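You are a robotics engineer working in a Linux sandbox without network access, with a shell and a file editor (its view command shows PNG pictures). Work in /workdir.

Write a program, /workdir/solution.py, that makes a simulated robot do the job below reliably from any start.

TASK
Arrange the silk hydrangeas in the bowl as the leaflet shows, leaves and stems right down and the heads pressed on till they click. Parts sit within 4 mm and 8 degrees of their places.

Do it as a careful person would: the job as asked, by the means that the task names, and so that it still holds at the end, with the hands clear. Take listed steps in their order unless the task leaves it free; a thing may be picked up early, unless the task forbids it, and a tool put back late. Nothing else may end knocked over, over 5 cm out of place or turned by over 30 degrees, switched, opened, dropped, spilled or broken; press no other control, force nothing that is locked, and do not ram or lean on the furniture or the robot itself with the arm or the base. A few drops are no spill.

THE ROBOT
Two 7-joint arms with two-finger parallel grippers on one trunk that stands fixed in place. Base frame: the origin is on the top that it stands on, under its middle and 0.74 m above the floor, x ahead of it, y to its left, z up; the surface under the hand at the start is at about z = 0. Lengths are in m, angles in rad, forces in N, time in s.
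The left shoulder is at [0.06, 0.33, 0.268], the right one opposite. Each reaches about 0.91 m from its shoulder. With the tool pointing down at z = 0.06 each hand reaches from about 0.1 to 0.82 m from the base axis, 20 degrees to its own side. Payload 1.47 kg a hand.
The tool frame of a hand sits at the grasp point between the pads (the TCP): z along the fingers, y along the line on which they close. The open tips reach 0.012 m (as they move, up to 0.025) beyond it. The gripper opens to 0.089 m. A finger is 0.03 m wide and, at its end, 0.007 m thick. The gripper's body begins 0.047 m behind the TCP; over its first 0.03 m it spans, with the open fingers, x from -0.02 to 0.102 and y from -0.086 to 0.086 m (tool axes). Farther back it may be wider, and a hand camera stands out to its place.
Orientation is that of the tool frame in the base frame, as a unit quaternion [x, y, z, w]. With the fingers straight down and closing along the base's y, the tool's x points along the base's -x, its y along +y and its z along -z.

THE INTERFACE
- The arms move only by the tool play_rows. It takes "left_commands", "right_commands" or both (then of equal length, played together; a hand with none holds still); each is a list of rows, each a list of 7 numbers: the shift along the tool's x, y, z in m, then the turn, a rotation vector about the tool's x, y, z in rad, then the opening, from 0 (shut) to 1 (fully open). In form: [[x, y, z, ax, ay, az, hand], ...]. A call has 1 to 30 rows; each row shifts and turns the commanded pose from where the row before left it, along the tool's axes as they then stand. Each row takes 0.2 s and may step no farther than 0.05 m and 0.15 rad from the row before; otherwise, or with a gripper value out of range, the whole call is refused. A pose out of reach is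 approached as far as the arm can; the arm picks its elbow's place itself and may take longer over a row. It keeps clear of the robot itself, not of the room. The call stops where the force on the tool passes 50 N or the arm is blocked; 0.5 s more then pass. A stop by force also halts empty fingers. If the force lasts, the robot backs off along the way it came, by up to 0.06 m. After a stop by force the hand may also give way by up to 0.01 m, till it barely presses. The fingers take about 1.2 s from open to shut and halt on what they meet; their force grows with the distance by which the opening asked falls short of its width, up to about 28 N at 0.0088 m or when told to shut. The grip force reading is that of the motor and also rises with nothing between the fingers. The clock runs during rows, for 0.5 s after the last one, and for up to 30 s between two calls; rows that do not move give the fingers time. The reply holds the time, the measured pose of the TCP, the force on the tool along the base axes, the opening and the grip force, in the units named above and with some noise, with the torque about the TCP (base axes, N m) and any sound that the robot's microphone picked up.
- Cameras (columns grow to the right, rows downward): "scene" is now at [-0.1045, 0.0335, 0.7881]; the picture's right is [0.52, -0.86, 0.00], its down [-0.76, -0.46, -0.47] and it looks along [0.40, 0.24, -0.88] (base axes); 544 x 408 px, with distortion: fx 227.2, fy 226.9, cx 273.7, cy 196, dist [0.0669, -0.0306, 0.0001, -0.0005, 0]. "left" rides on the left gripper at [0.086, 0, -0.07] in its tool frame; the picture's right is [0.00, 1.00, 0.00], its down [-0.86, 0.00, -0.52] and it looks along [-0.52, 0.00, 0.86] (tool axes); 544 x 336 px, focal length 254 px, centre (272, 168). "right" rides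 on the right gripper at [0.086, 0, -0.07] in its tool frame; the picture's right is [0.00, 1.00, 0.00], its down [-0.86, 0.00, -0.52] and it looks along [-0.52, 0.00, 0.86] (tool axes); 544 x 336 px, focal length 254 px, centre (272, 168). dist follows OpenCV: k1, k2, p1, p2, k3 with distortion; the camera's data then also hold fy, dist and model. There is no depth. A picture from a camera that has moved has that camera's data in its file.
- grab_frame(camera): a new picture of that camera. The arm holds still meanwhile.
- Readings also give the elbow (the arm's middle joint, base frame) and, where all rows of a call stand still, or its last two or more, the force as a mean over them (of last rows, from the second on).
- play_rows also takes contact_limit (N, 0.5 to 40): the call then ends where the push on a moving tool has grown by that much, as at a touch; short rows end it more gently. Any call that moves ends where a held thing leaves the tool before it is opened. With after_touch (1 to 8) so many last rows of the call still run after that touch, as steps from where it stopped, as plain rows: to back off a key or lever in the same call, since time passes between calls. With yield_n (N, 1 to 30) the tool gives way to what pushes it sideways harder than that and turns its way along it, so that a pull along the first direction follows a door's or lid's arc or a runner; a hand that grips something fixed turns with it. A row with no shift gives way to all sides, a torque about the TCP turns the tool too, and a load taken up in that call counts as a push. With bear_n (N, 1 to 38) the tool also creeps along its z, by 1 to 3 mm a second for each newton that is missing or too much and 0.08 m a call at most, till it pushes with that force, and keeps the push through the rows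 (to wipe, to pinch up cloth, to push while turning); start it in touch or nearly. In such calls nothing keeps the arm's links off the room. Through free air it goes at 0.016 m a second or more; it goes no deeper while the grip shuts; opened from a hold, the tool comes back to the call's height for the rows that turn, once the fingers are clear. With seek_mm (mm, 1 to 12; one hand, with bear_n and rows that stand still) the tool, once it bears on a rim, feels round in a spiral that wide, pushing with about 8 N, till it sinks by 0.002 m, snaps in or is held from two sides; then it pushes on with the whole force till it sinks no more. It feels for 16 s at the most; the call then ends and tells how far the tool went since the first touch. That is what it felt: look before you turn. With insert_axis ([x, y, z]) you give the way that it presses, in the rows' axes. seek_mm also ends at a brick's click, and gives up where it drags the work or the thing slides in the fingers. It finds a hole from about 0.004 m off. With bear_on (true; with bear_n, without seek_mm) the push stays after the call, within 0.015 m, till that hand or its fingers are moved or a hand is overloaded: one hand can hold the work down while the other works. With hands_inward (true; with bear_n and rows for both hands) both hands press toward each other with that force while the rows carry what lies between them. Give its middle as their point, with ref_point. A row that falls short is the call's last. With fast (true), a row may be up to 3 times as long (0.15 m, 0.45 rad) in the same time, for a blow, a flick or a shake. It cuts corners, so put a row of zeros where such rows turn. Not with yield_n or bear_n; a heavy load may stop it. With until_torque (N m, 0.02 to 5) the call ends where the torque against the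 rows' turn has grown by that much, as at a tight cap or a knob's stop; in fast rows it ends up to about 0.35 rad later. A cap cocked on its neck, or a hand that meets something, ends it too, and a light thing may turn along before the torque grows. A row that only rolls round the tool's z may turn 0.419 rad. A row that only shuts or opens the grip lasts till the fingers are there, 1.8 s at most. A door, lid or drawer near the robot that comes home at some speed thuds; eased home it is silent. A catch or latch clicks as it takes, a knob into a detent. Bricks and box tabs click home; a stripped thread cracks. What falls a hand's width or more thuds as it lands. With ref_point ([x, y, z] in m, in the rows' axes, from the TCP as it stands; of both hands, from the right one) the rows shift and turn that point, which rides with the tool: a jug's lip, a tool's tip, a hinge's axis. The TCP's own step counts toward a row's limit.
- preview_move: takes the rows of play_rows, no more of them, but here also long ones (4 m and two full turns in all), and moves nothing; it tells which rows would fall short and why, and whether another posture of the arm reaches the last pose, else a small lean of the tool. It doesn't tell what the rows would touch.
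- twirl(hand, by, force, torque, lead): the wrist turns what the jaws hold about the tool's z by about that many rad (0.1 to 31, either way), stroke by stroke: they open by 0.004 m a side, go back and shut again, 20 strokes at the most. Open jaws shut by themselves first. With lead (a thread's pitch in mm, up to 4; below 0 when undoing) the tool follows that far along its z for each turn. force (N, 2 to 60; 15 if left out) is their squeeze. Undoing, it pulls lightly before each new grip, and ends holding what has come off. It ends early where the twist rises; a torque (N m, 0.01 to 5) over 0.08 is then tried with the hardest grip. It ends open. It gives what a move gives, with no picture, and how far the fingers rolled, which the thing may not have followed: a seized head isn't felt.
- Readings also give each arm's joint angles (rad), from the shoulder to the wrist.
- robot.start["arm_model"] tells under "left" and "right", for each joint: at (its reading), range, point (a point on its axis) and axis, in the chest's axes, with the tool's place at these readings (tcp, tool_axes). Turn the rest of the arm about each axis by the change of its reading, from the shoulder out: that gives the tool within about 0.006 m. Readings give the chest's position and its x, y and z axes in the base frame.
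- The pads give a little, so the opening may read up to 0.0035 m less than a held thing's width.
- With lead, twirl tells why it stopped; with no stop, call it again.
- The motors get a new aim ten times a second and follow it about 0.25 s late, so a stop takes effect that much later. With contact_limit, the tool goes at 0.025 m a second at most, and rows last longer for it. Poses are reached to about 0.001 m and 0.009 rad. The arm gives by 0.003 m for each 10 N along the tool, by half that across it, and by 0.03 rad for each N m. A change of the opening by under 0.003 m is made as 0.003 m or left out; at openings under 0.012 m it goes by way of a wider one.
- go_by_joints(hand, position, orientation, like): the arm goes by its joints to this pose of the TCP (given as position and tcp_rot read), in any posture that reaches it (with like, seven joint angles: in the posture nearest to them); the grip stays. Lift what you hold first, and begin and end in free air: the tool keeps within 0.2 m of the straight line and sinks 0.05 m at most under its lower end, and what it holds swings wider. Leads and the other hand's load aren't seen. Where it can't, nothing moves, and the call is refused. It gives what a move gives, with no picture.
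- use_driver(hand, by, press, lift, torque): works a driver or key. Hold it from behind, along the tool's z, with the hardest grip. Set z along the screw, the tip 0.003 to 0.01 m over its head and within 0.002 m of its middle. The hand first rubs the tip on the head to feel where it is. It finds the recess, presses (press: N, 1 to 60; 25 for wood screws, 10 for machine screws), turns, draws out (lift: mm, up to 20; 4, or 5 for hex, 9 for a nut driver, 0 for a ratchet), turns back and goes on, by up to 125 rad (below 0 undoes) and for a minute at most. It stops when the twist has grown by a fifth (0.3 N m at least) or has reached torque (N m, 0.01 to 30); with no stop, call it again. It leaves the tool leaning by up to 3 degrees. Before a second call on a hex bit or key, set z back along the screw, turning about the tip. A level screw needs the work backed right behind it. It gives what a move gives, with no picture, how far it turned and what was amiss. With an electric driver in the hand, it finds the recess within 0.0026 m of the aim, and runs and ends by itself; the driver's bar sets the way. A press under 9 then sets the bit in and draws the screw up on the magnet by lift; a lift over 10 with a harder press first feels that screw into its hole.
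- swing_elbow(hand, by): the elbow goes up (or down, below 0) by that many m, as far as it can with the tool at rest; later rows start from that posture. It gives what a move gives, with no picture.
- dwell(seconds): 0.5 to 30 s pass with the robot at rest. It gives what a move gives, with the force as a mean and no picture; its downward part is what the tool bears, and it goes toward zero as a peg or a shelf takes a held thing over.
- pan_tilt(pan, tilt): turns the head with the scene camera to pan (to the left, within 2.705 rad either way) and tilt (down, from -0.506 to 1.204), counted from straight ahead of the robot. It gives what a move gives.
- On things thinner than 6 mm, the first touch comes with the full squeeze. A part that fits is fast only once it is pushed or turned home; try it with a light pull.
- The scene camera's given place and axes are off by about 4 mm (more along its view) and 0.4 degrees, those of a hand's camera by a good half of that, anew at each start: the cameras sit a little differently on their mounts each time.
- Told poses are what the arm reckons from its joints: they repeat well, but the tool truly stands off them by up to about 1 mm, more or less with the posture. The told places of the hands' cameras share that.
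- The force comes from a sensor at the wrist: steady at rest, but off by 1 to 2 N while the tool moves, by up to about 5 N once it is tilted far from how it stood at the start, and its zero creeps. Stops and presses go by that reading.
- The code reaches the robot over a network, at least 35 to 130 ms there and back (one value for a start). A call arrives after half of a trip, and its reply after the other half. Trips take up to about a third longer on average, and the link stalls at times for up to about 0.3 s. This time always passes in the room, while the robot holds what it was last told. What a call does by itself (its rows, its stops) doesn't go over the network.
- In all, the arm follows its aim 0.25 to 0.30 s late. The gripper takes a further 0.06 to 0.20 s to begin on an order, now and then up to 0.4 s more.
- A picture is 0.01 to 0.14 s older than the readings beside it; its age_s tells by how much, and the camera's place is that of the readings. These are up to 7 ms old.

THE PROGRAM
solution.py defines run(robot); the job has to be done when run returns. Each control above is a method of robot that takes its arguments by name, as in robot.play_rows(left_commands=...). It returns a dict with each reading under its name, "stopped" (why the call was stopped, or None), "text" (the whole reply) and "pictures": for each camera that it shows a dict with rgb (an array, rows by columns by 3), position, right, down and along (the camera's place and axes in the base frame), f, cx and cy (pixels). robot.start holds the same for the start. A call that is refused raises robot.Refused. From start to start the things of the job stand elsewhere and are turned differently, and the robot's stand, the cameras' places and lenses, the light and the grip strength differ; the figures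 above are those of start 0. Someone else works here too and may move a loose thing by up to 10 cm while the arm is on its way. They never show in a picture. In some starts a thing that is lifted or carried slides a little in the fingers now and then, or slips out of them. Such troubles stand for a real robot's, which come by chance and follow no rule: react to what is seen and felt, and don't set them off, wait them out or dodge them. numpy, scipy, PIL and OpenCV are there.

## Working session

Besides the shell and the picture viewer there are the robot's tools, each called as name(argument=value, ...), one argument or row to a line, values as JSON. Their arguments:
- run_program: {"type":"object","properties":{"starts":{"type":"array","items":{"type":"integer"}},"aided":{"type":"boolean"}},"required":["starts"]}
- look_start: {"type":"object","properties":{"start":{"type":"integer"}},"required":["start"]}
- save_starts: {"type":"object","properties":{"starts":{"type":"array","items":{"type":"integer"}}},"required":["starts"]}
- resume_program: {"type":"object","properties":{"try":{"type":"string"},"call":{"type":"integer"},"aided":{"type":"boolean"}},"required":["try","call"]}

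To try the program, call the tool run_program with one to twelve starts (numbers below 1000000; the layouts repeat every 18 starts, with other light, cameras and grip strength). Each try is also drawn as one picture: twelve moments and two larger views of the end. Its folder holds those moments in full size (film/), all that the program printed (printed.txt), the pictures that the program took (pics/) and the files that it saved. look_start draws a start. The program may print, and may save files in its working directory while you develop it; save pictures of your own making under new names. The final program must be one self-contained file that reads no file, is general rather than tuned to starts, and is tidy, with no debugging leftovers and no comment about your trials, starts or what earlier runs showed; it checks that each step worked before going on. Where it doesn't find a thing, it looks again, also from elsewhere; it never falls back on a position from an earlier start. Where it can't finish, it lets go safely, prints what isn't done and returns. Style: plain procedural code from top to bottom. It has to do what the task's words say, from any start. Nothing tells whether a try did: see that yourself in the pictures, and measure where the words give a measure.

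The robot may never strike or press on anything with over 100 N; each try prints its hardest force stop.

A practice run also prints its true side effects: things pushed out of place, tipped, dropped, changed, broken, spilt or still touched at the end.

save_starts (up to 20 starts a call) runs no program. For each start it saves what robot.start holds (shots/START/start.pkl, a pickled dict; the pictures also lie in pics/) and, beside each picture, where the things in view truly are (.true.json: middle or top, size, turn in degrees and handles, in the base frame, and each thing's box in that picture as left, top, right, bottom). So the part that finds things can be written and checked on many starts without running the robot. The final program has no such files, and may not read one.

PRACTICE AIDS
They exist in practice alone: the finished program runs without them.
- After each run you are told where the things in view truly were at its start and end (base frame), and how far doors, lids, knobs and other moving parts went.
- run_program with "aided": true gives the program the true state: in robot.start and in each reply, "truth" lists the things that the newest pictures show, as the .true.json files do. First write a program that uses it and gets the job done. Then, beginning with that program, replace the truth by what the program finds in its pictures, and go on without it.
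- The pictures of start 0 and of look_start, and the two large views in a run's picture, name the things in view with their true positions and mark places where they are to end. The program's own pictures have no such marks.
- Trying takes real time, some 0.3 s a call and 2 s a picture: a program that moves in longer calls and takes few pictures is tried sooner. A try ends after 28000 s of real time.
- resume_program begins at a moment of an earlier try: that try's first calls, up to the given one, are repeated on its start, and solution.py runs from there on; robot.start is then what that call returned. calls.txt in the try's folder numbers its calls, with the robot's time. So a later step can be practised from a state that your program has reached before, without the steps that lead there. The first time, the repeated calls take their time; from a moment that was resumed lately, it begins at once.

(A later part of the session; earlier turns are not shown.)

```bash
cd /workdir; cat src/f_* src/g_*
```

```text
# ---------------------------------------------------------------- ways to hold a part

EDGEWISE = frame(rotation=[[0, 0, -1], [-1, 0, 0], [0, 1, 0]])  # comes from +x and closes along z
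SIDEWAYS = turn('y', -90)  # comes from +x and closes along y
ASIDE = {hand: shift(y=0.12 * side) for hand, side in SIDE.items()}  # where a hand waits to take a part over


def grasp(place, beyond, width, opening, final=False, cost=0, spare=4, aside=0):
    """A pinch at place (part frame, tool axes), so far aside on the pads, with the fingertips going beyond it; in mm.

    hold is the tool's pose in the part's frame; a final grasp is one with which the part can be put in.
    It still holds if the fingers stop short by what it has to spare."""
    pinch = shift(aside * MM, 0, tip_reach(width * MM) - beyond * MM)
    return Record(hold=place @ inverse(pinch), pinch=pinch, width=width * MM, opening=opening * MM,
                  final=final, cost=cost, spare=spare * MM)


def clearance(pose, opening, points):
    """The least distance from a hand to these points; below zero if one lies inside it."""
    boxes, local = hand_boxes(opening), apply(inverse(pose), points)
    local = local[np.hypot(local[:, 0], local[:, 1]) < 0.14, None]
    outside = np.maximum(boxes[:, 0] - local, local - boxes[:, 1])
    return np.min(np.linalg.norm(np.maximum(outside, 0), axis=-1) + np.minimum(outside.max(-1), 0), initial=0.05)


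def feasible(shape, grasps):
    """Those of the grasps in which the hand meets the part only where it pinches it."""
    points = surface(Record(shape=shape, pose=np.eye(4)))
    return [each for each in grasps if all(clearance(each.hold, gape, points) > 0 for gape in (each.width + 2 * MM, each.opening))]


def leaf_grasps():
    grasps = [grasp(shift(-4 * MM, 0, 34 * MM) @ turn('y', pivot) @ DOWN, 6, 11, 27, True, abs(pivot) / 20, spare=7)
              for pivot in (0, -10, 10, -20)]
    for along, bearings, outward, beyond, spare, cost in (
            (0.42, (90, -90, 65, -65), 12, 8, 14, 0), (0.62, (70, -70, 40, -40), 18, 12, 10, 0.2),
            (0.7, (0,), 0, 14, 10, 0.3), (0.42, (90, -90), 22, 5, 4, 1), (0.6, (70, -70), 19, 5, 4, 1)):
        middle = frame(blade_points(along, 0.4) * (1, 0, 1)) @ turn('y', 33 * along - 6)
        grasps += [grasp(middle @ turn('z', bearing) @ shift(x=outward * MM) @ EDGEWISE @ turn('z', roll), beyond, 2, 22,
                         cost=cost, spare=spare) for bearing in bearings for roll in (0, 180)]
    return grasps + feasible(LEAF, [
        grasp(shift(z=z * MM) @ turn('z', roll) @ turn('y', pitch), 5, width, width + 14,
              cost=0.5 + z / 16 + abs(pitch) / 120 + abs(aside) / 18, aside=aside)
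        for z, pitches in ((7, range(-120, 121, 20)), (22, (80, -80, 110, -110, 140, -140)), (37, range(80, 281, 20)))
        for pitch in pitches for roll, width in ((0, 11), (90, 4), (180, 11), (270, 4)) for aside in (0, -10, 10)])


def stem_grasps(stem):
    length = stem.length / MM
    grasps = [grasp(shift(z=(length - 13.5) * MM) @ turn('z', spin) @ DOWN, 15.5, 12, 27, True) for spin in range(0, 360, 30)]
    grasps += [grasp(shift(z=z * MM) @ turn('z', spin) @ SIDEWAYS @ turn('z', roll), 2.5, width, 26, cost=spin % 180 / 200)
               for z, width in ((13, 7), (length - 12, 12)) for spin in range(0, 360, 45) for roll in (0, 180)]
    grasps += [grasp(shift(z=10 * MM) @ turn('z', roll), 10, 7, 26) for roll in range(0, 360, 90)]
    return grasps + feasible(stem, [
        grasp(shift(z=z * MM) @ SIDEWAYS @ turn('z', roll) @ turn('y', pitch), 2.5, width, width + 10, cost=1, aside=aside)
        for z, width in [(z, 7) for z in np.arange(5, length - 20, 10)] + [(length - 13.5, 12)] for roll in (0, 180)
        for pitch, aside in ((0, -9), (0, 9), (25, -11), (-25, 11), (50, -11))])


def head_grasps():
    centre = shift(z=25 * MM)
    grasps = [grasp(centre @ turn('z', spin) @ DOWN, 5, 52, 66, True) for spin in range(0, 360, 15)]
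    return grasps + [grasp(centre @ turn('z', spin) @ turn('y', tilt) @ DOWN @ turn('z', roll), 5, 52, 70)
                     for spin in range(0, 360, 45) for tilt in (90, 135) for roll in range(0, 360, 90)]


GRASPS = {LEAF.name: leaf_grasps()}
GRASPS.update({stem.name: stem_grasps(stem) for stem in (LONG_STEM, SHORT_STEM)})
GRASPS.update({head.name: head_grasps() for head in (WHITE_HEAD, BLUE_HEAD, PINK_HEAD)})


def grasps_for(part):
    """The grasps for a loose part. A head can also be taken from above however it lies, but not by its socket."""
    if part.shape.kind != 'head':
        return GRASPS[part.shape.name]
    middle = inverse(part.pose) @ frame(apply(part.pose, part.shape.middle))
    places = [middle @ DOWN @ turn('z', roll) @ turn('x', sideways) @ turn('y', pitch) for roll in range(0, 360, 15)
              for sideways, pitch in ((0, 0), (0, 25), (0, -25), (0, 50), (0, -50), (25, 0), (-25, 0))]
    return [each for each in GRASPS[part.shape.name] if each.final] + [
        grasp(place, 5, 52, 64) for place in places if abs(place[2, 1]) < 0.7]


def hand_points(pose, opening):
    shares = np.indices((3, 3, 4)).reshape(3, -1).T / (2, 2, 3)
    return apply(pose, np.vstack([low + shares * (high - low) for low, high in hand_boxes(opening)]))


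def hands_apart(a, a_opening, b, b_opening):
    return min(clearance(a, a_opening, hand_points(b, b_opening)), clearance(b, b_opening, hand_points(a, a_opening)))


def kept_clear(pose, others, opening):
    """That pose of an open hand, drawn back until it is clear of the other hand at all these poses."""
    while min(hands_apart(pose, FULL_OPENING, other, opening) for other in others) < 20 * MM:
        pose = pose @ shift(z=-10 * MM)
    return pose


def leaves_room(shape, grasp):
    """Whether the other hand can take a final grasp beside this one."""
    return any(hands_apart(grasp.hold, grasp.opening, other.hold, other.opening) > 8 * MM
               for other in GRASPS[shape.name] if other.final)


def meeting_place(holds, taker):
    """A pose for a part, in the air, at which both hands can reach their holds on it; None if there is none."""
    left, right = holds['left'][:3, 2], holds['right'][:3, 2]
    across = unit(right - left)
    up = unit(np.cross(across, np.cross(across, left + right + 0.01 * holds['left'][:3, 0])))
    level = frame(rotation=[np.cross(across, up), across, up]) @ frame(-(holds['left'][:3, 3] + holds['right'][:3, 3]) / 2)
    for swing in (0, 30, -30, 60, -60, 90, -90, 135, -135, 180):
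        for yaw in (0, 25, -25):
            pose = shift(0.38, 0, 0.2) @ turn('z', yaw) @ turn('y', swing) @ level
            for hand in OTHER:
                pose = raised(hand, pose @ holds[hand]) @ inverse(holds[hand])
            stops = [(hand, pose @ hold @ shift(z=-back)) for hand, hold in holds.items() for back in (0, 0.08)]
            stops.append((taker, ASIDE[taker] @ pose @ holds[taker]))
            if all(lean(stop) > 75 and solve_arm(hand, stop) is not None for hand, stop in stops):
                return pose
    return None


# ---------------------------------------------------------------- what is where

BOWL_BEARINGS = {'left': (295, 200, 100), 'right': (250, 160, 70)}
LEAST_SUPPORT = {'leaf': 0.5, 'stem': 0.2, 'head': 0.35}  # of a seated part in plain view

table = Record()  # the bowl's pose, its seats, the racks, the loose parts known, and where picks failed or parts were lost


def leaflet_stages():
    """The seats in the leaflet's order: what goes there, its pose in the bowl, and how deep it goes in."""
    def seats(shape, places, height, depth):
        return [Record(shape=shape, place=place @ shift(z=height * MM), depth=depth * MM,
                       filled=False, clicked=False, called_off=False, attempts=0) for place in places]

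    centre, far, far_left, near_left, nearest, near_right, far_right = HOLES
    return [seats(LEAF, [SLOTS[index] for index in (2, 3, 1, 4, 0, 5)], -20, 20),
            seats(LONG_STEM, [centre], -27.5, 27.5) + seats(SHORT_STEM, HOLES[1:], -27.5, 27.5),
            seats(WHITE_HEAD, [nearest, far_left, far_right], 29.5, 12)
            + seats(BLUE_HEAD, [far, near_left, near_right], 29.5, 12) + seats(PINK_HEAD, [centre], 65.5, 12)]


def seated_parts():
    return [Record(shape=seat.shape, pose=table.bowl @ seat.place) for seat in table.seats if seat.filled]


def from_bowl(points):
    """How near these points come to the bowl's axis."""
    return np.hypot(*(np.reshape(points, (-1, 3)) - table.bowl[:3, 3])[:, :2].T).min()


def holder():
    return next((hand for hand in OTHER if rig.load[hand]), None)


def obstacles(but=None):
    """Points on the bowl and on all parts that stand somewhere."""
    return np.vstack([apply(table.bowl, BOWL_POINTS)] + [surface(part) for part in table.loose + seated_parts() if part is not but])


def look_round(hand, centre, distance, bearings):
    """Pictures of centre from several sides; the bearings count from the way that the arm points."""
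    open_wide(hand)
    azimuth = heading(centre - np.array(rig.model[hand]['point'][0]))
    poses = [raised(hand, viewpoint(centre, distance, azimuth + bearing, 58)) for bearing in bearings]
    stops = [(solve_arm(hand, pose), pose) for pose in poses]
    stops = sorted(((angles[6], pose) for angles, pose in stops if angles is not None), key=lambda stop: stop[0],
                   reverse=rig.reply[hand + '_joint angles'][6] > 0)
    views = []
    for _, pose in stops:
        with suppress(Blocked):
            travel(hand, pose, room=0.26 if hand == 'left' else 0.36)
            views.append(look(hand))
    return views


def find_bowl():
    """Find the empty bowl and use it to learn how the hands' cameras sit."""
    for hand, y in (('left', 0.3), ('right', 0.0), ('left', 0.55), ('right', -0.3)):
        bowl, match = find_foam(look_round(hand, np.array([0.35, y, 0.05]), 0.36, [295]))
        if match < 0.5:
            continue
        left, right = (look_round(each, bowl[:3, 3], 0.23, BOWL_BEARINGS[each]) for each in ('left', 'right'))
        bowl, match = find_foam(right + left)
        if match < 0.6 or len(right) < 2 or len(left) < 2:
            continue
        balance_colours(right[0], bowl)
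        balance_colours(left[0], bowl)
        table.bowl, support = calibrate(right + left, turn_to_holes(right + left, bowl))
        if support > 0.6:
            return
    raise GiveUp('the bowl was not found')


def fit_bowl(guess, views, slack, reaches):
    """Fit the bowl, with all that it holds, as it stands on the table."""
    pieces = [('green', np.vstack([HOLE_EDGES, FOAM_EDGES]))]
    for seat in table.seats:
        if seat.filled and seat.shape.kind != 'stem':
            colour, edges = seat.shape.pieces[0]
            pieces.append((colour, moved(seat.place, edges)))
    return fit(pieces, guess, views, (slack, slack, 0.1, 0.1, 0.1, slack), reaches=reaches)


def likely_bowl(views):
    """The pose, round the last known one, at which the views best show the colours of the bowl and of what it holds."""
    probes = [('green', ring(24, 77, 0), 2), ('dark', np.array([place[:3, 3] for place in SLOTS + HOLES]), 2)]
    probes += [(seat.shape.pieces[0][0], apply(seat.place, seat.shape.core[:21:2]), 1)
               for seat in table.seats if seat.filled and seat.shape.kind != 'stem']
    offsets = np.c_[np.indices((51, 51)).reshape(2, -1).T - 25, np.zeros(51 * 51)] * 5 * MM
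    poses = [table.bowl @ turn('z', angle) for angle in range(-28, 29, 4)]
    scores = np.zeros((len(poses), len(offsets)))
    for (index, pose), view, (colour, points, weight) in product(enumerate(poses), views, probes):
        colours = colours_at(view, project(view, offsets[:, None] + apply(pose, points)))
        scores[index] += weight * np.nan_to_num(likeness(view, colour, colours)).mean(1)
    index, offset = np.unravel_index(np.argmax(scores), scores.shape)
    return frame(offsets[offset]) @ poses[index]


def bowl_in_place(view):
    seen, support = fit_bowl(table.bowl, [view], 1.5, (4, 2))
    return support > 0.35 - 0.009 * len(seated_parts()) and near(seen, table.bowl, 3 * MM, 2)


def sits_in(seat, pose):
    goal, mouth = table.bowl @ seat.place, (0, 0, max(seat.depth, 0.02))
    angle = gap(goal, pose)[1] if seat.shape is LEAF else lean(pose)
    return np.linalg.norm(apply(pose, mouth) - apply(goal, mouth)) < 4 * MM and angle < 7.5


def check_seat(seat, views, in_view=1.0):
    """Take a seat as filled only if the views show its part sitting right; one that has gone is searched for there."""
    colour, edges = seat.shape.pieces[0]
    goal, buried = table.bowl @ seat.place, 0 if seat.shape.kind == 'head' else seat.depth
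    pose, support = fit([(colour, edges[edges[:, 0, 2] > buried])], goal, views,
                        [1.5] * 3 + [3 if buried else 0.1] * 3, goal @ shift(z=buried))
    least = in_view * LEAST_SUPPORT[seat.shape.kind]
    filled_now = support > (least if seat.filled else max(least, 0.34)) and sits_in(seat, pose)
    if seat.filled and not filled_now:
        table.lost_at.append(goal[:3, 3])
    seat.filled = filled_now
    table.loose = [part for part in table.loose if not (filled_now and part.shape is seat.shape and near(part.pose, pose, 8 * MM, 180))]


def check_bowl():
    """Look at the bowl from all sides, follow it if it has moved, and check the parts in it."""
    hand = 'right' if holder() == 'left' else 'left'
    views = look_round(hand, table.bowl[:3, 3], 0.27, BOWL_BEARINGS[hand])
    if len(views) < 2:
        raise Trouble('the bowl cannot be looked at')
    seen, support = max((fit_bowl(guess, views, 5, (10, 6, 3, 2)) for guess in (table.bowl, likely_bowl(views))),
                        key=lambda result: result[1])
    if support < 0.18:
        raise Trouble('the bowl is not to be seen')
    by_holes, support = fit([('green', HOLE_EDGES)], seen, views, (2, 2, 0.1, 0.1, 0.1, 2), reaches=(3, 2, 2, 2))
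    seen, doubt = by_holes if support > 0.3 else seen, 1 if hand == 'left' else 2
    if not near(seen, table.bowl, doubt * MM, doubt * 0.6):
        table.bowl = seen
    crowded = any(part.shape.kind == 'head' for part in seated_parts())
    for seat in table.seats:
        if {'leaf': True, 'stem': not crowded, 'head': seat.filled}[seat.shape.kind]:
            check_seat(seat, views, 0.5 if crowded else 1)


def still_there(part, views):
    seen, support = refit(part.shape, part.pose, views, 2, 2)
    return support > 0.3 and near(seen, part.pose, 3 * MM, 4)


def survey(centre):
    """Look at a stretch of the table from all sides and list the loose parts that lie there."""
    hand = 'right' if centre[1] < 0.15 else 'left'
    views = look_round(hand, np.r_[centre[:2], 0.04], 0.31, (45, 135, 225, 315))
    if len(views) < 2:
        return
    racks = np.vstack([table.racks, find_racks(views, table.bowl, centre)])
    table.racks = racks[np.unique(np.floor(racks / (4 * MM)), axis=0, return_index=True)[1]]
    table.loose = [part for part in table.loose if still_there(part, views)
                   or abs(apply(part.pose, part.shape.middle) - centre)[:2].max() > SURVEY_RADIUS - 0.04]
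    for shape in (LEAF, LONG_STEM, SHORT_STEM, PINK_HEAD, BLUE_HEAD, WHITE_HEAD):
        empty = [seat for seat in table.seats if seat.shape is shape and not seat.filled]
        for part in find_parts(views, shape, len(empty) - len(loose(shape)), table.loose + seated_parts(), table.bowl, centre):
            seat = next((seat for seat in empty if sits_in(seat, part.pose) and (seat.clicked or shape.kind != 'head')), None)
            if seat:
                seat.filled = True
            else:
                table.loose.append(part)


def loose(shape):
    return [part for part in table.loose if part.shape is shape]


def search(seat):
    """Survey the places where parts were lost, then the likeliest others, until a part for this seat is known."""
    while table.lost_at:
        place = table.lost_at[-1]
        if from_bowl(place) < 0.12:
            check_bowl()
        table.lost_at = [other for other in table.lost_at if np.linalg.norm((other - place)[:2]) > 0.1]
        survey(place)
    offsets = [(0.06, -0.32), (0.04, 0.3), (0.03, 0), (0.15, -0.4), (-0.08, -0.3), (0.15, 0.1), (-0.08, 0.4), (0.15, 0.45), (0.05, -0.6)]
    if seat.shape.kind == 'head':
        offsets[:2] = offsets[1::-1]
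    while not seat.filled and not loose(seat.shape):
        if not offsets:
            raise GiveUp(f'no loose {seat.shape.name} was found')
        survey(table.bowl[:3, 3] + (*offsets.pop(0), 0))
```

```bash
cd /workdir; cat src/h_* src/i_*
```

```text
# ---------------------------------------------------------------- handling one part

def square_up(part):
    """Spin a round part's frame about its axis until x points ahead or, where it lies, up."""
    if part.shape.kind != 'leaf':
        way = (0, 0, 1) if 45 < lean(part.pose) < 135 else (1, 0, 0)
        part.pose = part.pose @ turn('z', heading(part.pose[:3, :3].T @ way))


def pick_pose(part, grasp, skew):
    """The tool's pose for a grasp; with a skew, the closing fingers turn the part into line."""
    return part.pose @ grasp.hold @ grasp.pinch @ turn('x', skew) @ inverse(grasp.pinch)


def choose_goal(seat, grasp, hold):
    """How best to seat a part that the left hand holds so: the part's pose in the seat and a cost, or None."""
    points, options = obstacles(), []
    for spin in (0,) if seat.shape is LEAF else range(0, 360, 15):
        goal = table.bowl @ seat.place @ turn('z', spin)
        pose = goal @ hold
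        room = clearance(pose, grasp.opening, points)
        if room > 1 * MM and lean(pose, (0, 0, -1)) < 26:
            options.append((max(0, 8 - room / MM) / 4 + angle_between(pose[:3, 0], (1, 0, 0)) / 180, goal))
    for cost, goal in sorted(options, key=lambda option: option[0]):
        angles = solve_arm('left', goal @ hold)
        if angles is not None:
            return Record(pose=goal, cost=cost + 8 * max(0, angles[3] - 3))
    return None


def pick_options(part):
    """The ways to take a loose part from more or less above, each with a first idea of its cost."""
    square_up(part)
    urgency = 12 if from_bowl(surface(part)) < 0.15 else 0  # a part at the bowl goes first, before it is shut in
    for grasp, skew in product(grasps_for(part), (0, -10, 10, -20, 20, -35, 35) if part.shape is LEAF else (0,)):
        pose = pick_pose(part, grasp, skew)
        tilt = lean(pose, (0, 0, -1))
        if tilt > 60:
            continue
        cost = grasp.cost + abs(skew) / 15 + 3 * (abs(skew) > 20) + angle_between(pose[:3, 0], (1, 0, 0)) / 180 - pose[1, 3] / 4
        for hand, detour in [('left', 0)] if grasp.final else [('right', 2.5), ('left', 6)]:
            awkward = tilt / (20 if SIDE[hand] * pose[1, 3] > -0.05 else 13)
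            failures = sum(used == hand and near(pose, tried, 25 * MM, 30) for used, tried in table.failed_picks)
            yield Record(hand=hand, part=part, grasp=grasp, skew=skew, cost=cost + detour + awkward + 5 * failures - urgency)


def choose_pick(seat):
    """The easiest way to pick up a loose part for this seat, or None."""
    shape, best, least = seat.shape, None, np.inf
    around = {id(part): (surface(part), obstacles(but=part)) for part in loose(shape)}
    for option in sorted((option for part in loose(shape) for option in pick_options(part)), key=lambda option: option.cost):
        if option.cost >= least:
            break
        hand, grasp, (body, points) = option.hand, option.grasp, around[id(option.part)]
        pose = pick_pose(option.part, grasp, option.skew)
        way = [pose @ shift(z=-back) for back in (0, 0.03, 0.06, 0.1, 0.15)]
        height = hand_points(pose, grasp.opening)[:, 2].min() - max(0, body[:, 2].min())
        if height < -2 * MM or clearance(pose, grasp.width, points) < -2 * MM:
            continue
        rack_room = min(clearance(pose, gape, table.racks) for gape in (grasp.width, grasp.opening))
        cost = option.cost + max(0, 25 - height / MM) / 15 + 2 * max(0, 2 - rack_room / MM)
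        if cost >= least or clearance(pose, grasp.opening, body) < -1 * MM:
            continue
        room = min(clearance(stop, grasp.opening, points) for stop in way)
        cost += max(0, 6 - room / MM) / 3
        if cost >= least or room < -2 * MM or hand == 'right' and not leaves_room(shape, grasp):
            continue
        if grasp.final and shape is LEAF:
            goal = choose_goal(seat, grasp, grasp.hold)
            cost += goal.cost if goal else 8
        if (cost < least and not any(at_leaflet(table.bowl, hand_points(stop, grasp.opening)).any() for stop in way)
                and all(solve_arm(hand, stop) is not None for stop in (pose, raised(hand, way[-1])))):
            best, least, option.tight = option, cost, min(room, rack_room) < 6 * MM
    return best


def way_out(part, pose):
    """The first leg for a hand at pose that takes a part out from under the bowl and its leaves, so that it can be lifted."""
    body, points = surface(part), np.vstack([obstacles(), table.racks])
    things = cKDTree(points)

    def cost(leg):
        steps = [leg * share for share in (0.2, 0.4, 0.6, 0.8)] + [leg + (0, 0, rise) for rise in np.arange(0, 0.1, 0.008)]
        brushes = sum(things.query(body + step, distance_upper_bound=3.5 * MM)[0].min() < 1 for step in steps)
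        knocks = sum(clearance(frame(step) @ pose, part.grasp.width, points) < 1 * MM for step in steps[1::2])
        return brushes + 4 * knocks + np.linalg.norm(leg[:2]) / 0.03

    legs = [-back * pose[:3, 2] for back in (0.03, 0.06, 0.1)]
    return min(legs + [np.r_[way * length, 4 * MM] for length in (0.025, 0.05, 0.08) for way in circle(12)], key=cost)


def forget(part, place):
    table.loose = [other for other in table.loose if other is not part]
    table.lost_at.append(place)


def close_on(hand, grasp):
    """Shut the fingers. Returns whether they hold something of the grasp's width."""
    set_opening(hand, 0)
    return -4 * MM < width(hand) - grasp.width < 3.5 * MM


def pick_up(seat):
    shape, option = seat.shape, choose_pick(seat)
    if option is None:
        forget(loose(shape)[0], apply(loose(shape)[0].pose, shape.middle))
        raise Trouble(f'there is no way to take the {shape.name}')
    hand, part, grasp = option.hand, option.part, option.grasp
    place = apply(part.pose, shape.middle)
    rig.opening[hand] = grasp.opening
    target = pick_pose(part, grasp, option.skew)
    try:
        travel(hand, target @ shift(z=-0.15))
    except Trouble:
        table.failed_picks.append((hand, target))
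        raise
    view = look(hand)
    seen, support = refit(shape, part.pose, [view], 3, 3)
    if support < 0.25 or np.linalg.norm(apply(seen, shape.middle) - place) > 4 * MM:
        forget(part, place)
        raise Trouble(f'the {shape.name} is no longer where it was')
    part.pose = refit(shape, part.pose, part.views + [view], 3, 3)[0]
    square_up(part)
    target = pick_pose(part, grasp, option.skew)
    if play(hand, [target @ shift(z=-0.09 if option.tight else -0.035)]) and not play(hand, [target], contact_limit=5):
        play(hand, [tool(hand) @ shift(z=-1 * MM)])
    short = gap(tool(hand), target)[0]
    if not (short < grasp.spare + 1 * MM and close_on(hand, grasp)):
        table.failed_picks.append((hand, target))
        forget(part, place)
        release(hand, grasp.opening, 120)
        raise Trouble(f'the {shape.name} was not gripped')
    table.loose = [other for other in table.loose if other is not part]
    rig.load[hand], part.grasp, part.hold = part, grasp, grasp.hold @ shift(z=-short if short > 2 * MM else 0)
    if from_bowl(surface(part)) < 0.17 and surface(part)[:, 2].min() < table.bowl[2, 3] - 0.02:
        play(hand, [frame(way_out(part, target)) @ rig.aim[hand]], contact_limit=6)
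        play(hand, [raised(hand, rig.aim[hand])], step=0.015)
    else:
        draw_back(hand, (8, 18, 32))


def draw_back(hand, steps):
    """Back away along the fingers, by these distances in mm, and rise."""
    path = [rig.aim[hand] @ shift(z=-back * MM) for back in steps]
    play(hand, path + [raised(hand, path[-1])])


def release(hand, opening, back=50):
    rig.load[hand] = None
    set_opening(hand, opening)
    draw_back(hand, (15, back))


def side_view(hand):
    """The other hand's view of this one, corrected by where it shows the nearer finger."""
    view, pose, edges = look(OTHER[hand]), rig.lens[hand].offset @ tool(hand), finger_edges(width(hand))
    nearer = edges[edges[:, 0, 1] * apply(inverse(pose), camera(view)[:3, 3])[1] > 0]
    seen, support = fit([('dark', nearer)], pose, [view], (1.5, 0.1, 1.5, 0.1, 0.3, 0.1), reaches=(4, 2, 2))
    if support > 0.3:
        view.tool = pose @ inverse(seen) @ view.tool
    return view


def fit_hold(hand, views, pivots=range(-70, 71, 10)):
    """The tool's pose in the frame of the part that it holds, which may have slid or pivoted; and the support.

    For a head that is the support of its socket, which alone tells how it is turned, in all views but one."""
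    part, pose = rig.load[hand], rig.lens[hand].offset @ tool(hand)
    pieces, pinch, expected = part.shape.pieces, pose @ part.grasp.pinch, pose @ inverse(part.hold)
    if part.shape.kind == 'head':
        ball = fit(pieces[:1], expected, views, (2, 0.4, 3, 0.1, 0.1, 0.1), pinch)[0]
        for guess, angle in ((ball, 2), (ball, 8), (turn_to_socket(ball, views), 8)):
            seen = fit(pieces, guess, views, [2, 0.4, 3] + [angle] * 3, pinch, (8, 4, 2, 2))[0]
            support = sorted(fit(pieces[1:], seen, [view], [0.1] * 6, reaches=(2,))[1] for view in views)[1]
            if support > 0.35:
                break
        return inverse(seen if support > 0.35 else ball) @ pose, support
    guesses = [pinch @ turn('y', pivot) @ inverse(pinch) @ expected for pivot in pivots]
    seen, support = max((fit(pieces, guess, views, (3, 0.4, 3, 1.5, 5, 1.5), pinch, (10, 6, 3, 2, 2)) for guess in guesses),
                        key=lambda result: result[1] - min(gap(expected, result[0])[1] / 200, 0.08))
    return inverse(seen) @ pose, support


def inspect(hand, pose, sides):
    """Hold the part near that pose of the tool and measure, from so many sides, how it sits in the fingers.

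    The other hand looks about along the line on which they close, so that a pivot shows. Returns the hand's own view."""
    part, other = rig.load[hand], OTHER[hand]
    spot = np.r_[(pose @ inverse(part.hold))[:2, 3], SAFE_HEIGHT - 0.035]
    closing = (SIDE[hand] * heading(pose[:3, 1]) - 17) % 180 + 17
    turned = frame(spot) @ turn('z', SIDE[hand] * (np.clip(closing, 70, 145) - closing)) @ frame(-spot) @ pose
    travel(hand, pose if solve_arm(hand, turned) is None else turned)
    open_wide(other)
    views = []
    for bearing in (90, 125, 70) if closing < 110 else (125, 90, 70):
        with suppress(Blocked):
            travel(other, kept_clear(viewpoint(spot, 0.23, bearing * SIDE[hand], 10), [tool(hand)], 0), room=0)
            views.append(side_view(hand))
        if len(views) >= sides or views and bearing == 70:
            own = look(hand)
            hold, support = fit_hold(hand, views + [own])
            if support > 0.35 or part.shape.kind == 'head' and not part.grasp.final:
                part.hold = hold
                return own
    if width(hand) < 3 * MM and part.grasp.width < 3 * MM:
        lose(hand)
    set_down(hand)
    raise Trouble(f'the {part.shape.name} in the {hand} hand could not be made out')


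def set_down(hand):
    """Lower what the hand holds onto the place from which it was taken or, if that is out of reach, beside the racks."""
    part = rig.load[hand]
    poses = [part.pose @ part.hold, frame(apply(part.pose, part.shape.middle)) @ turn('z', 180) @ DOWN]
    poses = [pose for pose in poses if lean(pose, (0, 0, -1)) < 30
             and all(solve_arm(hand, stop) is not None for stop in (pose, raised(hand, pose)))]
    pose = poses[0] if poses else table.bowl @ shift(0.17, -0.27, -0.03) @ turn('z', 180) @ DOWN
    travel(hand, raised(hand, pose))
    play(hand, [shift(z=-5 * MM) @ pose], contact_limit=4)
    release(hand, part.grasp.opening + 10 * MM)
    table.lost_at.append(pose[:3, 3])


def hand_over(giver, seat):
    """Pass the part to the other hand: to the left one in a final grasp, to the right one so as to allow that."""
    part, taker = rig.load[giver], OTHER[giver]
    options = [(hands_apart(part.hold, part.grasp.opening, grasp.hold, grasp.opening), grasp)
               for grasp in GRASPS[part.shape.name] if grasp.final == (taker == 'left')]
    for room, grasp in sorted(options, key=lambda option: option[1].cost - min(option[0] / MM, 15) / 4):
        place = None
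        if room > 4 * MM and (choose_goal(seat, grasp, grasp.hold) if grasp.final else leaves_room(part.shape, grasp)):
            place = meeting_place({giver: part.hold, taker: grasp.hold}, taker)
        if place is not None:
            break
    else:
        set_down(giver)
        raise Trouble(f'the {part.shape.name} cannot be passed on as it is held')
    rig.opening[taker] = grasp.opening
    travel(taker, ASIDE[taker] @ place @ grasp.hold, room=0.3)
    travel(giver, place @ part.hold, room=0)
    play(taker, [place @ grasp.hold @ shift(z=-0.08)])
    planned = part.hold
    part.hold, support = fit_hold(giver, [look(taker), look(giver)])
    target = tool(giver) @ inverse(part.hold) @ grasp.hold
    if support < 0.35 and part.shape.kind != 'head' or not near(planned, part.hold, 12 * MM, 12):
        raise Trouble(f'the {part.shape.name} shifted in the {giver} hand')
    if not (play(taker, [target @ shift(z=-0.035)]) and play(taker, [target], contact_limit=5) and close_on(taker, grasp)):
        release(taker, grasp.opening)
        raise Trouble(f'the {taker} hand missed the {part.shape.name}')
    release(giver, part.grasp.opening + 4 * MM)
    rig.load[taker], part.grasp, part.hold = part, grasp, grasp.hold


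def line_up(target):
    """Bring the left hand exactly over target, at the height where it is."""
    for _ in range(3):
        above = shift(z=tool('left')[2, 3] - target[2, 3]) @ target
        if gap(tool('left'), above)[0] < 0.6 * MM:
            break
        rig.aim['left'] = tool('left')
        play('left', [above])


def sink(target, force, slant=0):
    """Lower the left hand until it meets that force. Returns how far above target it stands and whether it clicked.

    A push bends the arm outward; a slant toward the shoulder makes up for that."""
    depth = tool('left')[2, 3] - target[2, 3] + (4 + 0.4 * force) * MM
    inward = unit((rig.model['left']['point'][0] - target[:3, 3]) * (1, 1, 0))
    deep = frame(slant * depth * inward) @ shift(z=-(4 + 0.4 * force) * MM) @ target
    play('left', [deep], step=4 * MM, contact_limit=force)
    clicked = 'snap' in rig.reply['text']
    if not rig.reply['stopped']:
        rig.aim['left'] = deep
        play('left', [tool('left')], step=0.02)
    return tool('left')[2, 3] - target[2, 3], clicked


def ease_in(target):
    """Lower a leaf or stem, the hand giving way to the sides of its hole. Returns how far above target it ends."""
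    sink(target, 5)
    take_reply(rig.robot.play_rows(left_commands=[[0] * 7] * 15, bear_n=8, yield_n=1, insert_axis=(-tool('left')[2, :3]).tolist()))
    rig.aim['left'] = shift(z=-2 * MM) @ tool('left')
    return tool('left')[2, 3] - target[2, 3]


def press_on(seat, target):
    """Press a head until it clicks; if it jams, let it right itself and grip it anew. Returns as ease_in does."""
    high, seat.clicked = sink(target, 7)
    for force in (22, 30, 30):
        if seat.clicked or not -4 * MM < high < 8 * MM:
            break
        line_up(target)
        seat.clicked = sink(target, force, 0.35)[1]
        if force > 22 and not seat.clicked:
            set_opening('left', rig.load['left'].grasp.opening)
            play('left', [shift(z=2 * MM) @ target])
            set_opening('left', 0)
    line_up(target)
    return high


def put_in(seat, goal, view):
    """Seat the part that the left hand holds above it. A doubtful look calls that off, but not twice running."""
    part, wary, seat.called_off = rig.load['left'], not seat.called_off, True
    target = goal @ part.hold
    hover = shift(z=seat.depth + 7 * MM) @ target
    if wary and not bowl_in_place(view):
        check_bowl()
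        raise Trouble('the bowl had moved')
    way = [between(tool('left'), raised('left', hover), share) for share in (0, 0.33, 0.67, 1)]
    way += [between(way[-1], target, share) for share in (0.33, 0.67, 1)]
    play('right', [kept_clear(rig.aim['right'], way, part.grasp.opening)])
    travel('left', shift(z=5 * MM) @ hover, room=0)
    if wary and seat.shape.kind != 'head':
        hold, support = fit_hold('left', [side_view('left'), look('left')], pivots=[0])
        if support > 0.45 and not near(inverse(hold), inverse(part.hold), 1.8 * MM, 3):
            raise Trouble(f'the {part.shape.name} shifted in the fingers')
    seat.called_off = False
    play('left', [hover])
    line_up(target)
    high = press_on(seat, target) if seat.shape.kind == 'head' else ease_in(target)
    if not (seat.clicked if seat.shape.kind == 'head' else -3.5 * MM < high < 2.5 * MM):
        play('left', [shift(z=rise * MM) @ rig.aim['left'] for rise in (8, 18, 35)])
        if seat.shape.kind == 'head' and high < -4 * MM:
            stem = next(other for other in table.seats if np.allclose(other.place[:2, 3], seat.place[:2, 3]))
            check_seat(stem, [look('right'), look('left')])
        check_bowl()
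        raise Trouble(f'the {part.shape.name} stopped {high / MM:.0f} mm above its seat')
    release('left', part.grasp.opening)
    seat.filled = True
    check_seat(seat, [look('right'), look('left')])


# ---------------------------------------------------------------- the job

def work_on(seat):
    """One attempt to fill a seat, going on from wherever the last one ended."""
    if holder() and rig.load[holder()].shape is not seat.shape:
        set_down(holder())
    if not holder():
        search(seat)
        if seat.filled:
            return
        pick_up(seat)
    hand, sides = holder(), 1 if seat.attempts == 1 else 2
    part = rig.load[hand]
    goal = hand == 'left' and part.grasp.final and choose_goal(seat, part.grasp, part.hold)
    if goal:
        view = inspect(hand, shift(z=SAFE_HEIGHT - goal.pose[2, 3]) @ goal.pose @ part.hold, sides)
        goal = choose_goal(seat, part.grasp, part.hold)
    else:
        inspect(hand, shift(0.36, 0.1 * SIDE[hand], SAFE_HEIGHT + 0.04) @ turn('z', 205) @ DOWN, sides)
    if goal:
        put_in(seat, goal.pose, view)
    else:
        hand_over(hand, seat)


def fill(seats):
    """Work on the first empty one of these seats until a look round the bowl shows them all filled."""
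    for _ in range(20 * len(seats)):
        seat = next((seat for seat in seats if not seat.filled), None)
        try:
            if seat is None:
                check_bowl()
                if all(seat.filled for seat in seats):
                    return
                continue
            seat.attempts += 1
            if seat.attempts > 16:
                break
            if seat.attempts % 5 == 0:
                check_bowl()
            work_on(seat)
        except Trouble as trouble:
            print(f'Trying again: {trouble}.')
    raise GiveUp('there were too many failed attempts')


def withdraw():
    """Put down what is still held and take both hands well clear."""
    if holder():
        set_down(holder())
    for hand in OTHER:
        play(hand, [raised(hand, rig.aim[hand])])
        make_way(hand, table.bowl, 0.3)


def run(robot):
    connect(robot)
    stages = leaflet_stages()
    table.seats = sum(stages, [])
    table.bowl, table.racks = shift(0.3), np.zeros((0, 3))
    table.loose, table.lost_at, table.failed_picks = [], [], []
    try:
        find_bowl()
        for count in range(len(stages)):
            fill(sum(stages[:count + 1], []))
    except (Trouble, GiveUp) as reason:
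        print(f'Giving up: {reason}.')
    try:
        withdraw()
    except Trouble as trouble:
        print(f'Could not withdraw: {trouble}.')
    undone = [seat.shape.name for seat in table.seats if not seat.filled]
    print('Not in place: ' + ', '.join(undone) + '.' if undone else 'The arrangement is complete.')
```

```bash
cd /workdir; sed -n 1,200p runs/021_start158/out.txt | cut -c1-220 | tail -120
```

```text
 120.8   swing right False [ 208.5 -485.  -341.3   31.7   31.    85.6] []
 120.8   REFUSED go_by_joints it found no way there; nothing moved
 120.8   swing right False [ 208.5 -485.  -341.3   31.7   31.    85.6] []
 120.8   REFUSED go_by_joints it found no way there; nothing moved
 120.8   swing right False [ 208.5 -485.  -341.3   31.7   31.    85.6] []
 120.8   REFUSED go_by_joints it found no way there; nothing moved
 120.8   swing right False [ 208.5 -485.  -341.3   31.7   31.    85.6] []
 120.8 PRINT Trying again: the right hand cannot get there.
 120.8 PICK leaf ('right', 102, 0, [136.0, 285.0, 8.0], 'tilt 0')
 120.8   REFUSED go_by_joints it found no way there; nothing moved
 120.8   swing right False [ 484.8  488.1 -131.7    0.9    0.1  179.8] []
 120.8   REFUSED go_by_joints it found no way there; nothing moved
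 120.8   swing right False [ 484.8  488.1 -131.7    0.9    0.1  179.8] []
 120.8   REFUSED go_by_joints it found no way there; nothing moved
 120.8   swing right False [ 484.8  488.1 -131.7    0.9    0.1  179.8] []
 120.8   REFUSED go_by_joints it found no way there; nothing moved
 120.8   swing right False [ 484.8  488.1 -131.7    0.9    0.1  179.8] []
 120.8 PRINT Trying again: the right hand cannot get there.
 120.8 PICK leaf ('right', 99, 0, [136.0, 285.0, 8.0], 'tilt 0')
 120.8   REFUSED go_by_joints it found no way there; nothing moved
 120.8   swing right False [-488.1  484.8 -131.6   -0.4   -0.5  -90.2] []
 120.8   REFUSED go_by_joints it found no way there; nothing moved
 120.8   swing right False [-488.1  484.8 -131.6   -0.4   -0.5  -90.2] []
 120.8   REFUSED go_by_joints it found no way there; nothing moved
 120.8   swing right False [-488.1  484.8 -131.6   -0.4   -0.5  -90.2] []
 120.8   REFUSED go_by_joints it found no way there; nothing moved
 120.8   swing right False [-488.1  484.8 -131.6   -0.4   -0.5  -90.2] []
 120.8 PRINT Trying again: the right hand cannot get there.
 134.3 CHECK_BOWL v24 [296.2 288.6  72.9] -0.05 [([0.297, 0.288, 0.046], -90.0)]
 134.3 PICK leaf ('right', 93, 0, [136.0, 285.0, 8.0], 'tilt 0')
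 139.4   REFUSED go_by_joints it found no way there; nothing moved
 139.4   swing right False [ 487.7 -484.7 -131.8    0.5   -0.4   89.6] []
 140.4   REFUSED go_by_joints it found no way there; nothing moved
 140.4   swing right False [ 487.6 -484.5 -131.9    0.5   -0.4   89.6] []
 141.5   REFUSED go_by_joints it found no way there; nothing moved
 141.5   swing right False [ 487.7 -484.6 -131.8    0.5   -0.4   89.6] []
 142.6   REFUSED go_by_joints it found no way there; nothing moved
 142.6   swing right False [ 487.7 -484.6 -131.8    0.5   -0.4   89.6] []
 142.6 PRINT Trying again: the right hand cannot get there.
 142.6 PICK leaf ('right', 126, 20, [136.0, 285.0, 8.0], 'tilt 44')
 142.6   REFUSED go_by_joints it found no way there; nothing moved
 142.6   swing right False [ 530.5  500.3  117.3   57.9  -28.3 -161.2] []
 142.6   REFUSED go_by_joints it found no way there; nothing moved
 142.6   swing right False [ 530.5  500.3  117.3   57.9  -28.3 -161.2] []
 142.6   REFUSED go_by_joints it found no way there; nothing moved
 142.6   swing right False [ 530.5  500.3  117.3   57.9  -28.3 -161.2] []
 142.6   REFUSED go_by_joints it found no way there; nothing moved
 142.6   swing right False [ 530.5  500.3  117.3   57.9  -28.3 -161.2] []
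 142.6 PRINT Trying again: the right hand cannot get there.
 142.6 PICK leaf ('right', 96, 0, [136.0, 285.0, 8.0], 'tilt 0')
 150.2   play travel right False {} [-119.9 -121.   -50.4    0.2   -0.3   -0.2] [ 0.  -0.6 -0.3] ['right hand out of reach, approached as far as the arm can: row 12 (row 12: the arm would meet the other arm; short by 0.0
 150.2   REFUSED go_by_joints it found no way there; nothing moved
 150.2   swing right False [-120.  -121.   -31.7    0.2   -0.3   -0.2] ['right hand out of reach, approached as far as the arm can: row 12 (row 12: the arm would meet the other arm; short by 0.034 m and 0.0 rad)']
 156.3   play travel right False {} [-118.7 -120.3  -50.8    0.1   -0.1   -0.2] [ 0.  -0.6  0.1] ['right hand out of reach, approached as far as the arm can: row 12 (row 12: the arm would meet the other arm; short by 0.0
 156.3   REFUSED go_by_joints it found no way there; nothing moved
 156.3   swing right False [-118.8 -120.4  -32.1    0.1   -0.1   -0.2] ['right hand out of reach, approached as far as the arm can: row 12 (row 12: the arm would meet the other arm; short by 0.032 m and 0.0 rad)']
 156.3 PRINT Trying again: the right hand cannot get there.
 156.3 PICK leaf ('right', 72, -20, [136.0, 285.0, 8.0], 'tilt 44')
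 159.5   play travel right False {} [-232.8  -81.8   41.5   19.2   39.5    6.8] [ 0.1 -0.4  0. ] ['right hand out of reach, approached as far as the arm can: row 1 (row 1: the arm would meet the other arm; short by 0.039
 159.5   REFUSED go_by_joints it found no way there; nothing moved
 159.5   swing right False [-186.5 -101.2   93.9   19.2   39.5    6.8] ['right hand out of reach, approached as far as the arm can: row 1 (row 1: the arm would meet the other arm; short by 0.039 m and 0.122 rad)']
 166.3   play travel right False {} [-191.4 -117.7  -18.7    5.3   10.8    1.9] [ 0.9 -1.  -0.5] ['right hand out of reach, approached as far as the arm can: row 12 (row 12: the arm would meet the other arm; short by 0.0
 166.3   REFUSED go_by_joints it found no way there; nothing moved
 166.3   swing right False [-145.1 -137.1   33.7    5.3   10.8    1.9] ['right hand out of reach, approached as far as the arm can: row 12 (row 12: the arm would meet the other arm; short by 0.017 m and 0.017 rad)']
 166.3 PRINT Trying again: the right hand cannot get there.
 166.3 PICK leaf ('left', 108, 10, [136.0, 285.0, 8.0], 'tilt 22')
 173.8    refit pick_up v24 1 0.82 [ 0.7  0.5 -0.2  0.3 -0.8  0.2] ERR [-1.1  1.   0. ] tilt 178.9/179
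 173.8    refit pick_up v24 5 0.85 [0.1 0.2 0.2 0.2 0.2 0. ] ERR [-0.5  1.6 -0.3] tilt 179.8/179
 175.1   play pick_up left False {} [ -0.5  -0.4 -29.9  -0.    0.   -0.1] [-1.1 -0.9  0. ] ["left hand out of reach, approached as far as the arm can: row 3 (row 3: the arm would meet the robot's body; short by 0.03 m an
 177.4 PRINT Trying again: the leaf was not gripped.
 189.7 CHECK_BOWL v28 [296.2 288.6  72.9] -0.05 []
 189.7 survey [135.8 284.9   7.8] view 28 cpu 35
 189.7   REFUSED go_by_joints it found no way there; nothing moved
 189.7   swing left False [-219.6  -90.7    4.6   -1.    -0.   -75.7] []
 191.2   REFUSED go_by_joints it found no way there; nothing moved
 191.2   swing left False [-219.9  -90.5    4.6   -1.     0.1  -75.9] []
 193.9   REFUSED go_by_joints it found no way there; nothing moved
 193.9   swing left False [-327.7  -15.5 -110.3   -0.9    0.7  -75.8] []
 195.0   REFUSED go_by_joints it found no way there; nothing moved
 195.0   swing left False [-327.1  -15.8 -110.5   -0.8    0.7  -75.8] []
 199.8   REFUSED go_by_joints it found no way there; nothing moved
 199.8   swing left False [-77.9  77.4   0.8   1.5   0.1  90. ] []
 199.8   REFUSED go_by_joints it found no way there; nothing moved
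 199.8   swing left False [-77.9  77.4   0.8   1.5   0.1  90. ] []
 202.6   REFUSED go_by_joints it found no way there; nothing moved
 202.6   swing left False [ -95.   247.3 -113.9    0.4    0.6   90. ] []
 202.6   REFUSED go_by_joints it found no way there; nothing moved
 202.6   swing left False [ -95.   247.3 -113.9    0.4    0.6   90. ] []
 202.6    found leaf 0.93 [135.4 284.6   6.3] 178 ERR [-0.5  0.9 -1.8] tilt 178.3/179
 202.6 PICK leaf ('right', 121, 0, [135.0, 285.0, 6.0], 'tilt 41')
 213.7    refit pick_up v30 1 0.85 [ 0.5  1.  -1.  -0.2  0.4  0.6] ERR [-1.6  0.9 -0.7] tilt 178.6/179
 213.7    refit pick_up v30 3 0.88 [ 0.2  0.4  0.   0.1 -0.4  0.6] ERR [-1.   0.9 -1.8] tilt 178.0/179
 217.9   play pick_up right False {'contact_limit': 5} [  0.   -0.5 -27.9   0.1  -0.1   0.2] [-0.1 -0.1  0.2] ["right hand out of reach, approached as far as the arm can: row 2 (row 2: the arm would meet the robot's body
 221.2 PRINT Trying again: the leaf was not gripped.
 221.2 survey [135.4 284.6   6.3] view 31 cpu 40
 223.2   REFUSED go_by_joints it found no way there; nothing moved
 223.2   swing left False [-366.6  142.6 -110.5    1.2   -0.4  179.7] []
 224.3   REFUSED go_by_joints it found no way there; nothing moved
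 224.3   swing left False [-366.6  142.9 -110.4    1.3   -0.6  179.7] []
 227.5   REFUSED go_by_joints it found no way there; nothing moved
 227.5   swing left False [-327.7  -13.9 -110.9    1.2   -0.4  179.7] []
 228.6   REFUSED go_by_joints it found no way there; nothing moved
 228.6   swing left False [-327.7  -14.  -110.8    1.2   -0.4  179.7] []
 232.3   REFUSED go_by_joints it found no way there; nothing moved
 232.3   swing left False [-77.2  77.6   1.2   1.7  -0.1  89.9] []
 232.3   REFUSED go_by_joints it found no way there; nothing moved
 232.3   swing left False [-77.2  77.6   1.2   1.7  -0.1  89.9] []
 235.1   REFUSED go_by_joints it found no way there; nothing moved
 235.1   swing left False [ -93.8  247.7 -114.8    0.6    0.8   90.2] []
 235.1   REFUSED go_by_joints it found no way there; nothing moved
 235.1   swing left False [ -93.8  247.7 -114.8    0.6    0.8   90.2] []
 235.1    found leaf 0.91 [134.9 284.7   6.7] 178 ERR [-0.9  1.1 -1.3] tilt 178.4/179
 235.1 PICK leaf ('left', 77, -10, [135.0, 285.0, 7.0], 'tilt 40')
 244.9    refit pick_up v33 1 0.72 [ 0.8 -1.1 -1.1  0.9 -0.5  0.4] ERR [-0.6 -0.1 -0.3] tilt 178.5/179
 244.9    refit pick_up v33 3 0.87 [ 0.1 -0.7 -1.6  0.8 -0.3  0.2] ERR [-0.6  0.7  0.3] tilt 178.6/179
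 246.2   play pick_up left False {} [  0.2   0.2 -30.6   0.5  -0.2  -0.3] [-0.2 -0.7  1.2] ["left hand out of reach, approached as far as the arm can: row 3 (row 3: the arm would meet the robot's body; short by 0.031 m a
 248.6 PRINT Trying again: the leaf was not gripped.
 248.6 PRINT Giving up: there were too many failed attempts.
 250.0 PRINT Not in place: leaf, leaf, leaf, leaf, leaf, leaf, long stem, short stem, short stem, short stem, short stem, short stem, short stem, white head, white head, white head, blue head, blue head, blue head, pink 
 250.0 END cpu 46
```

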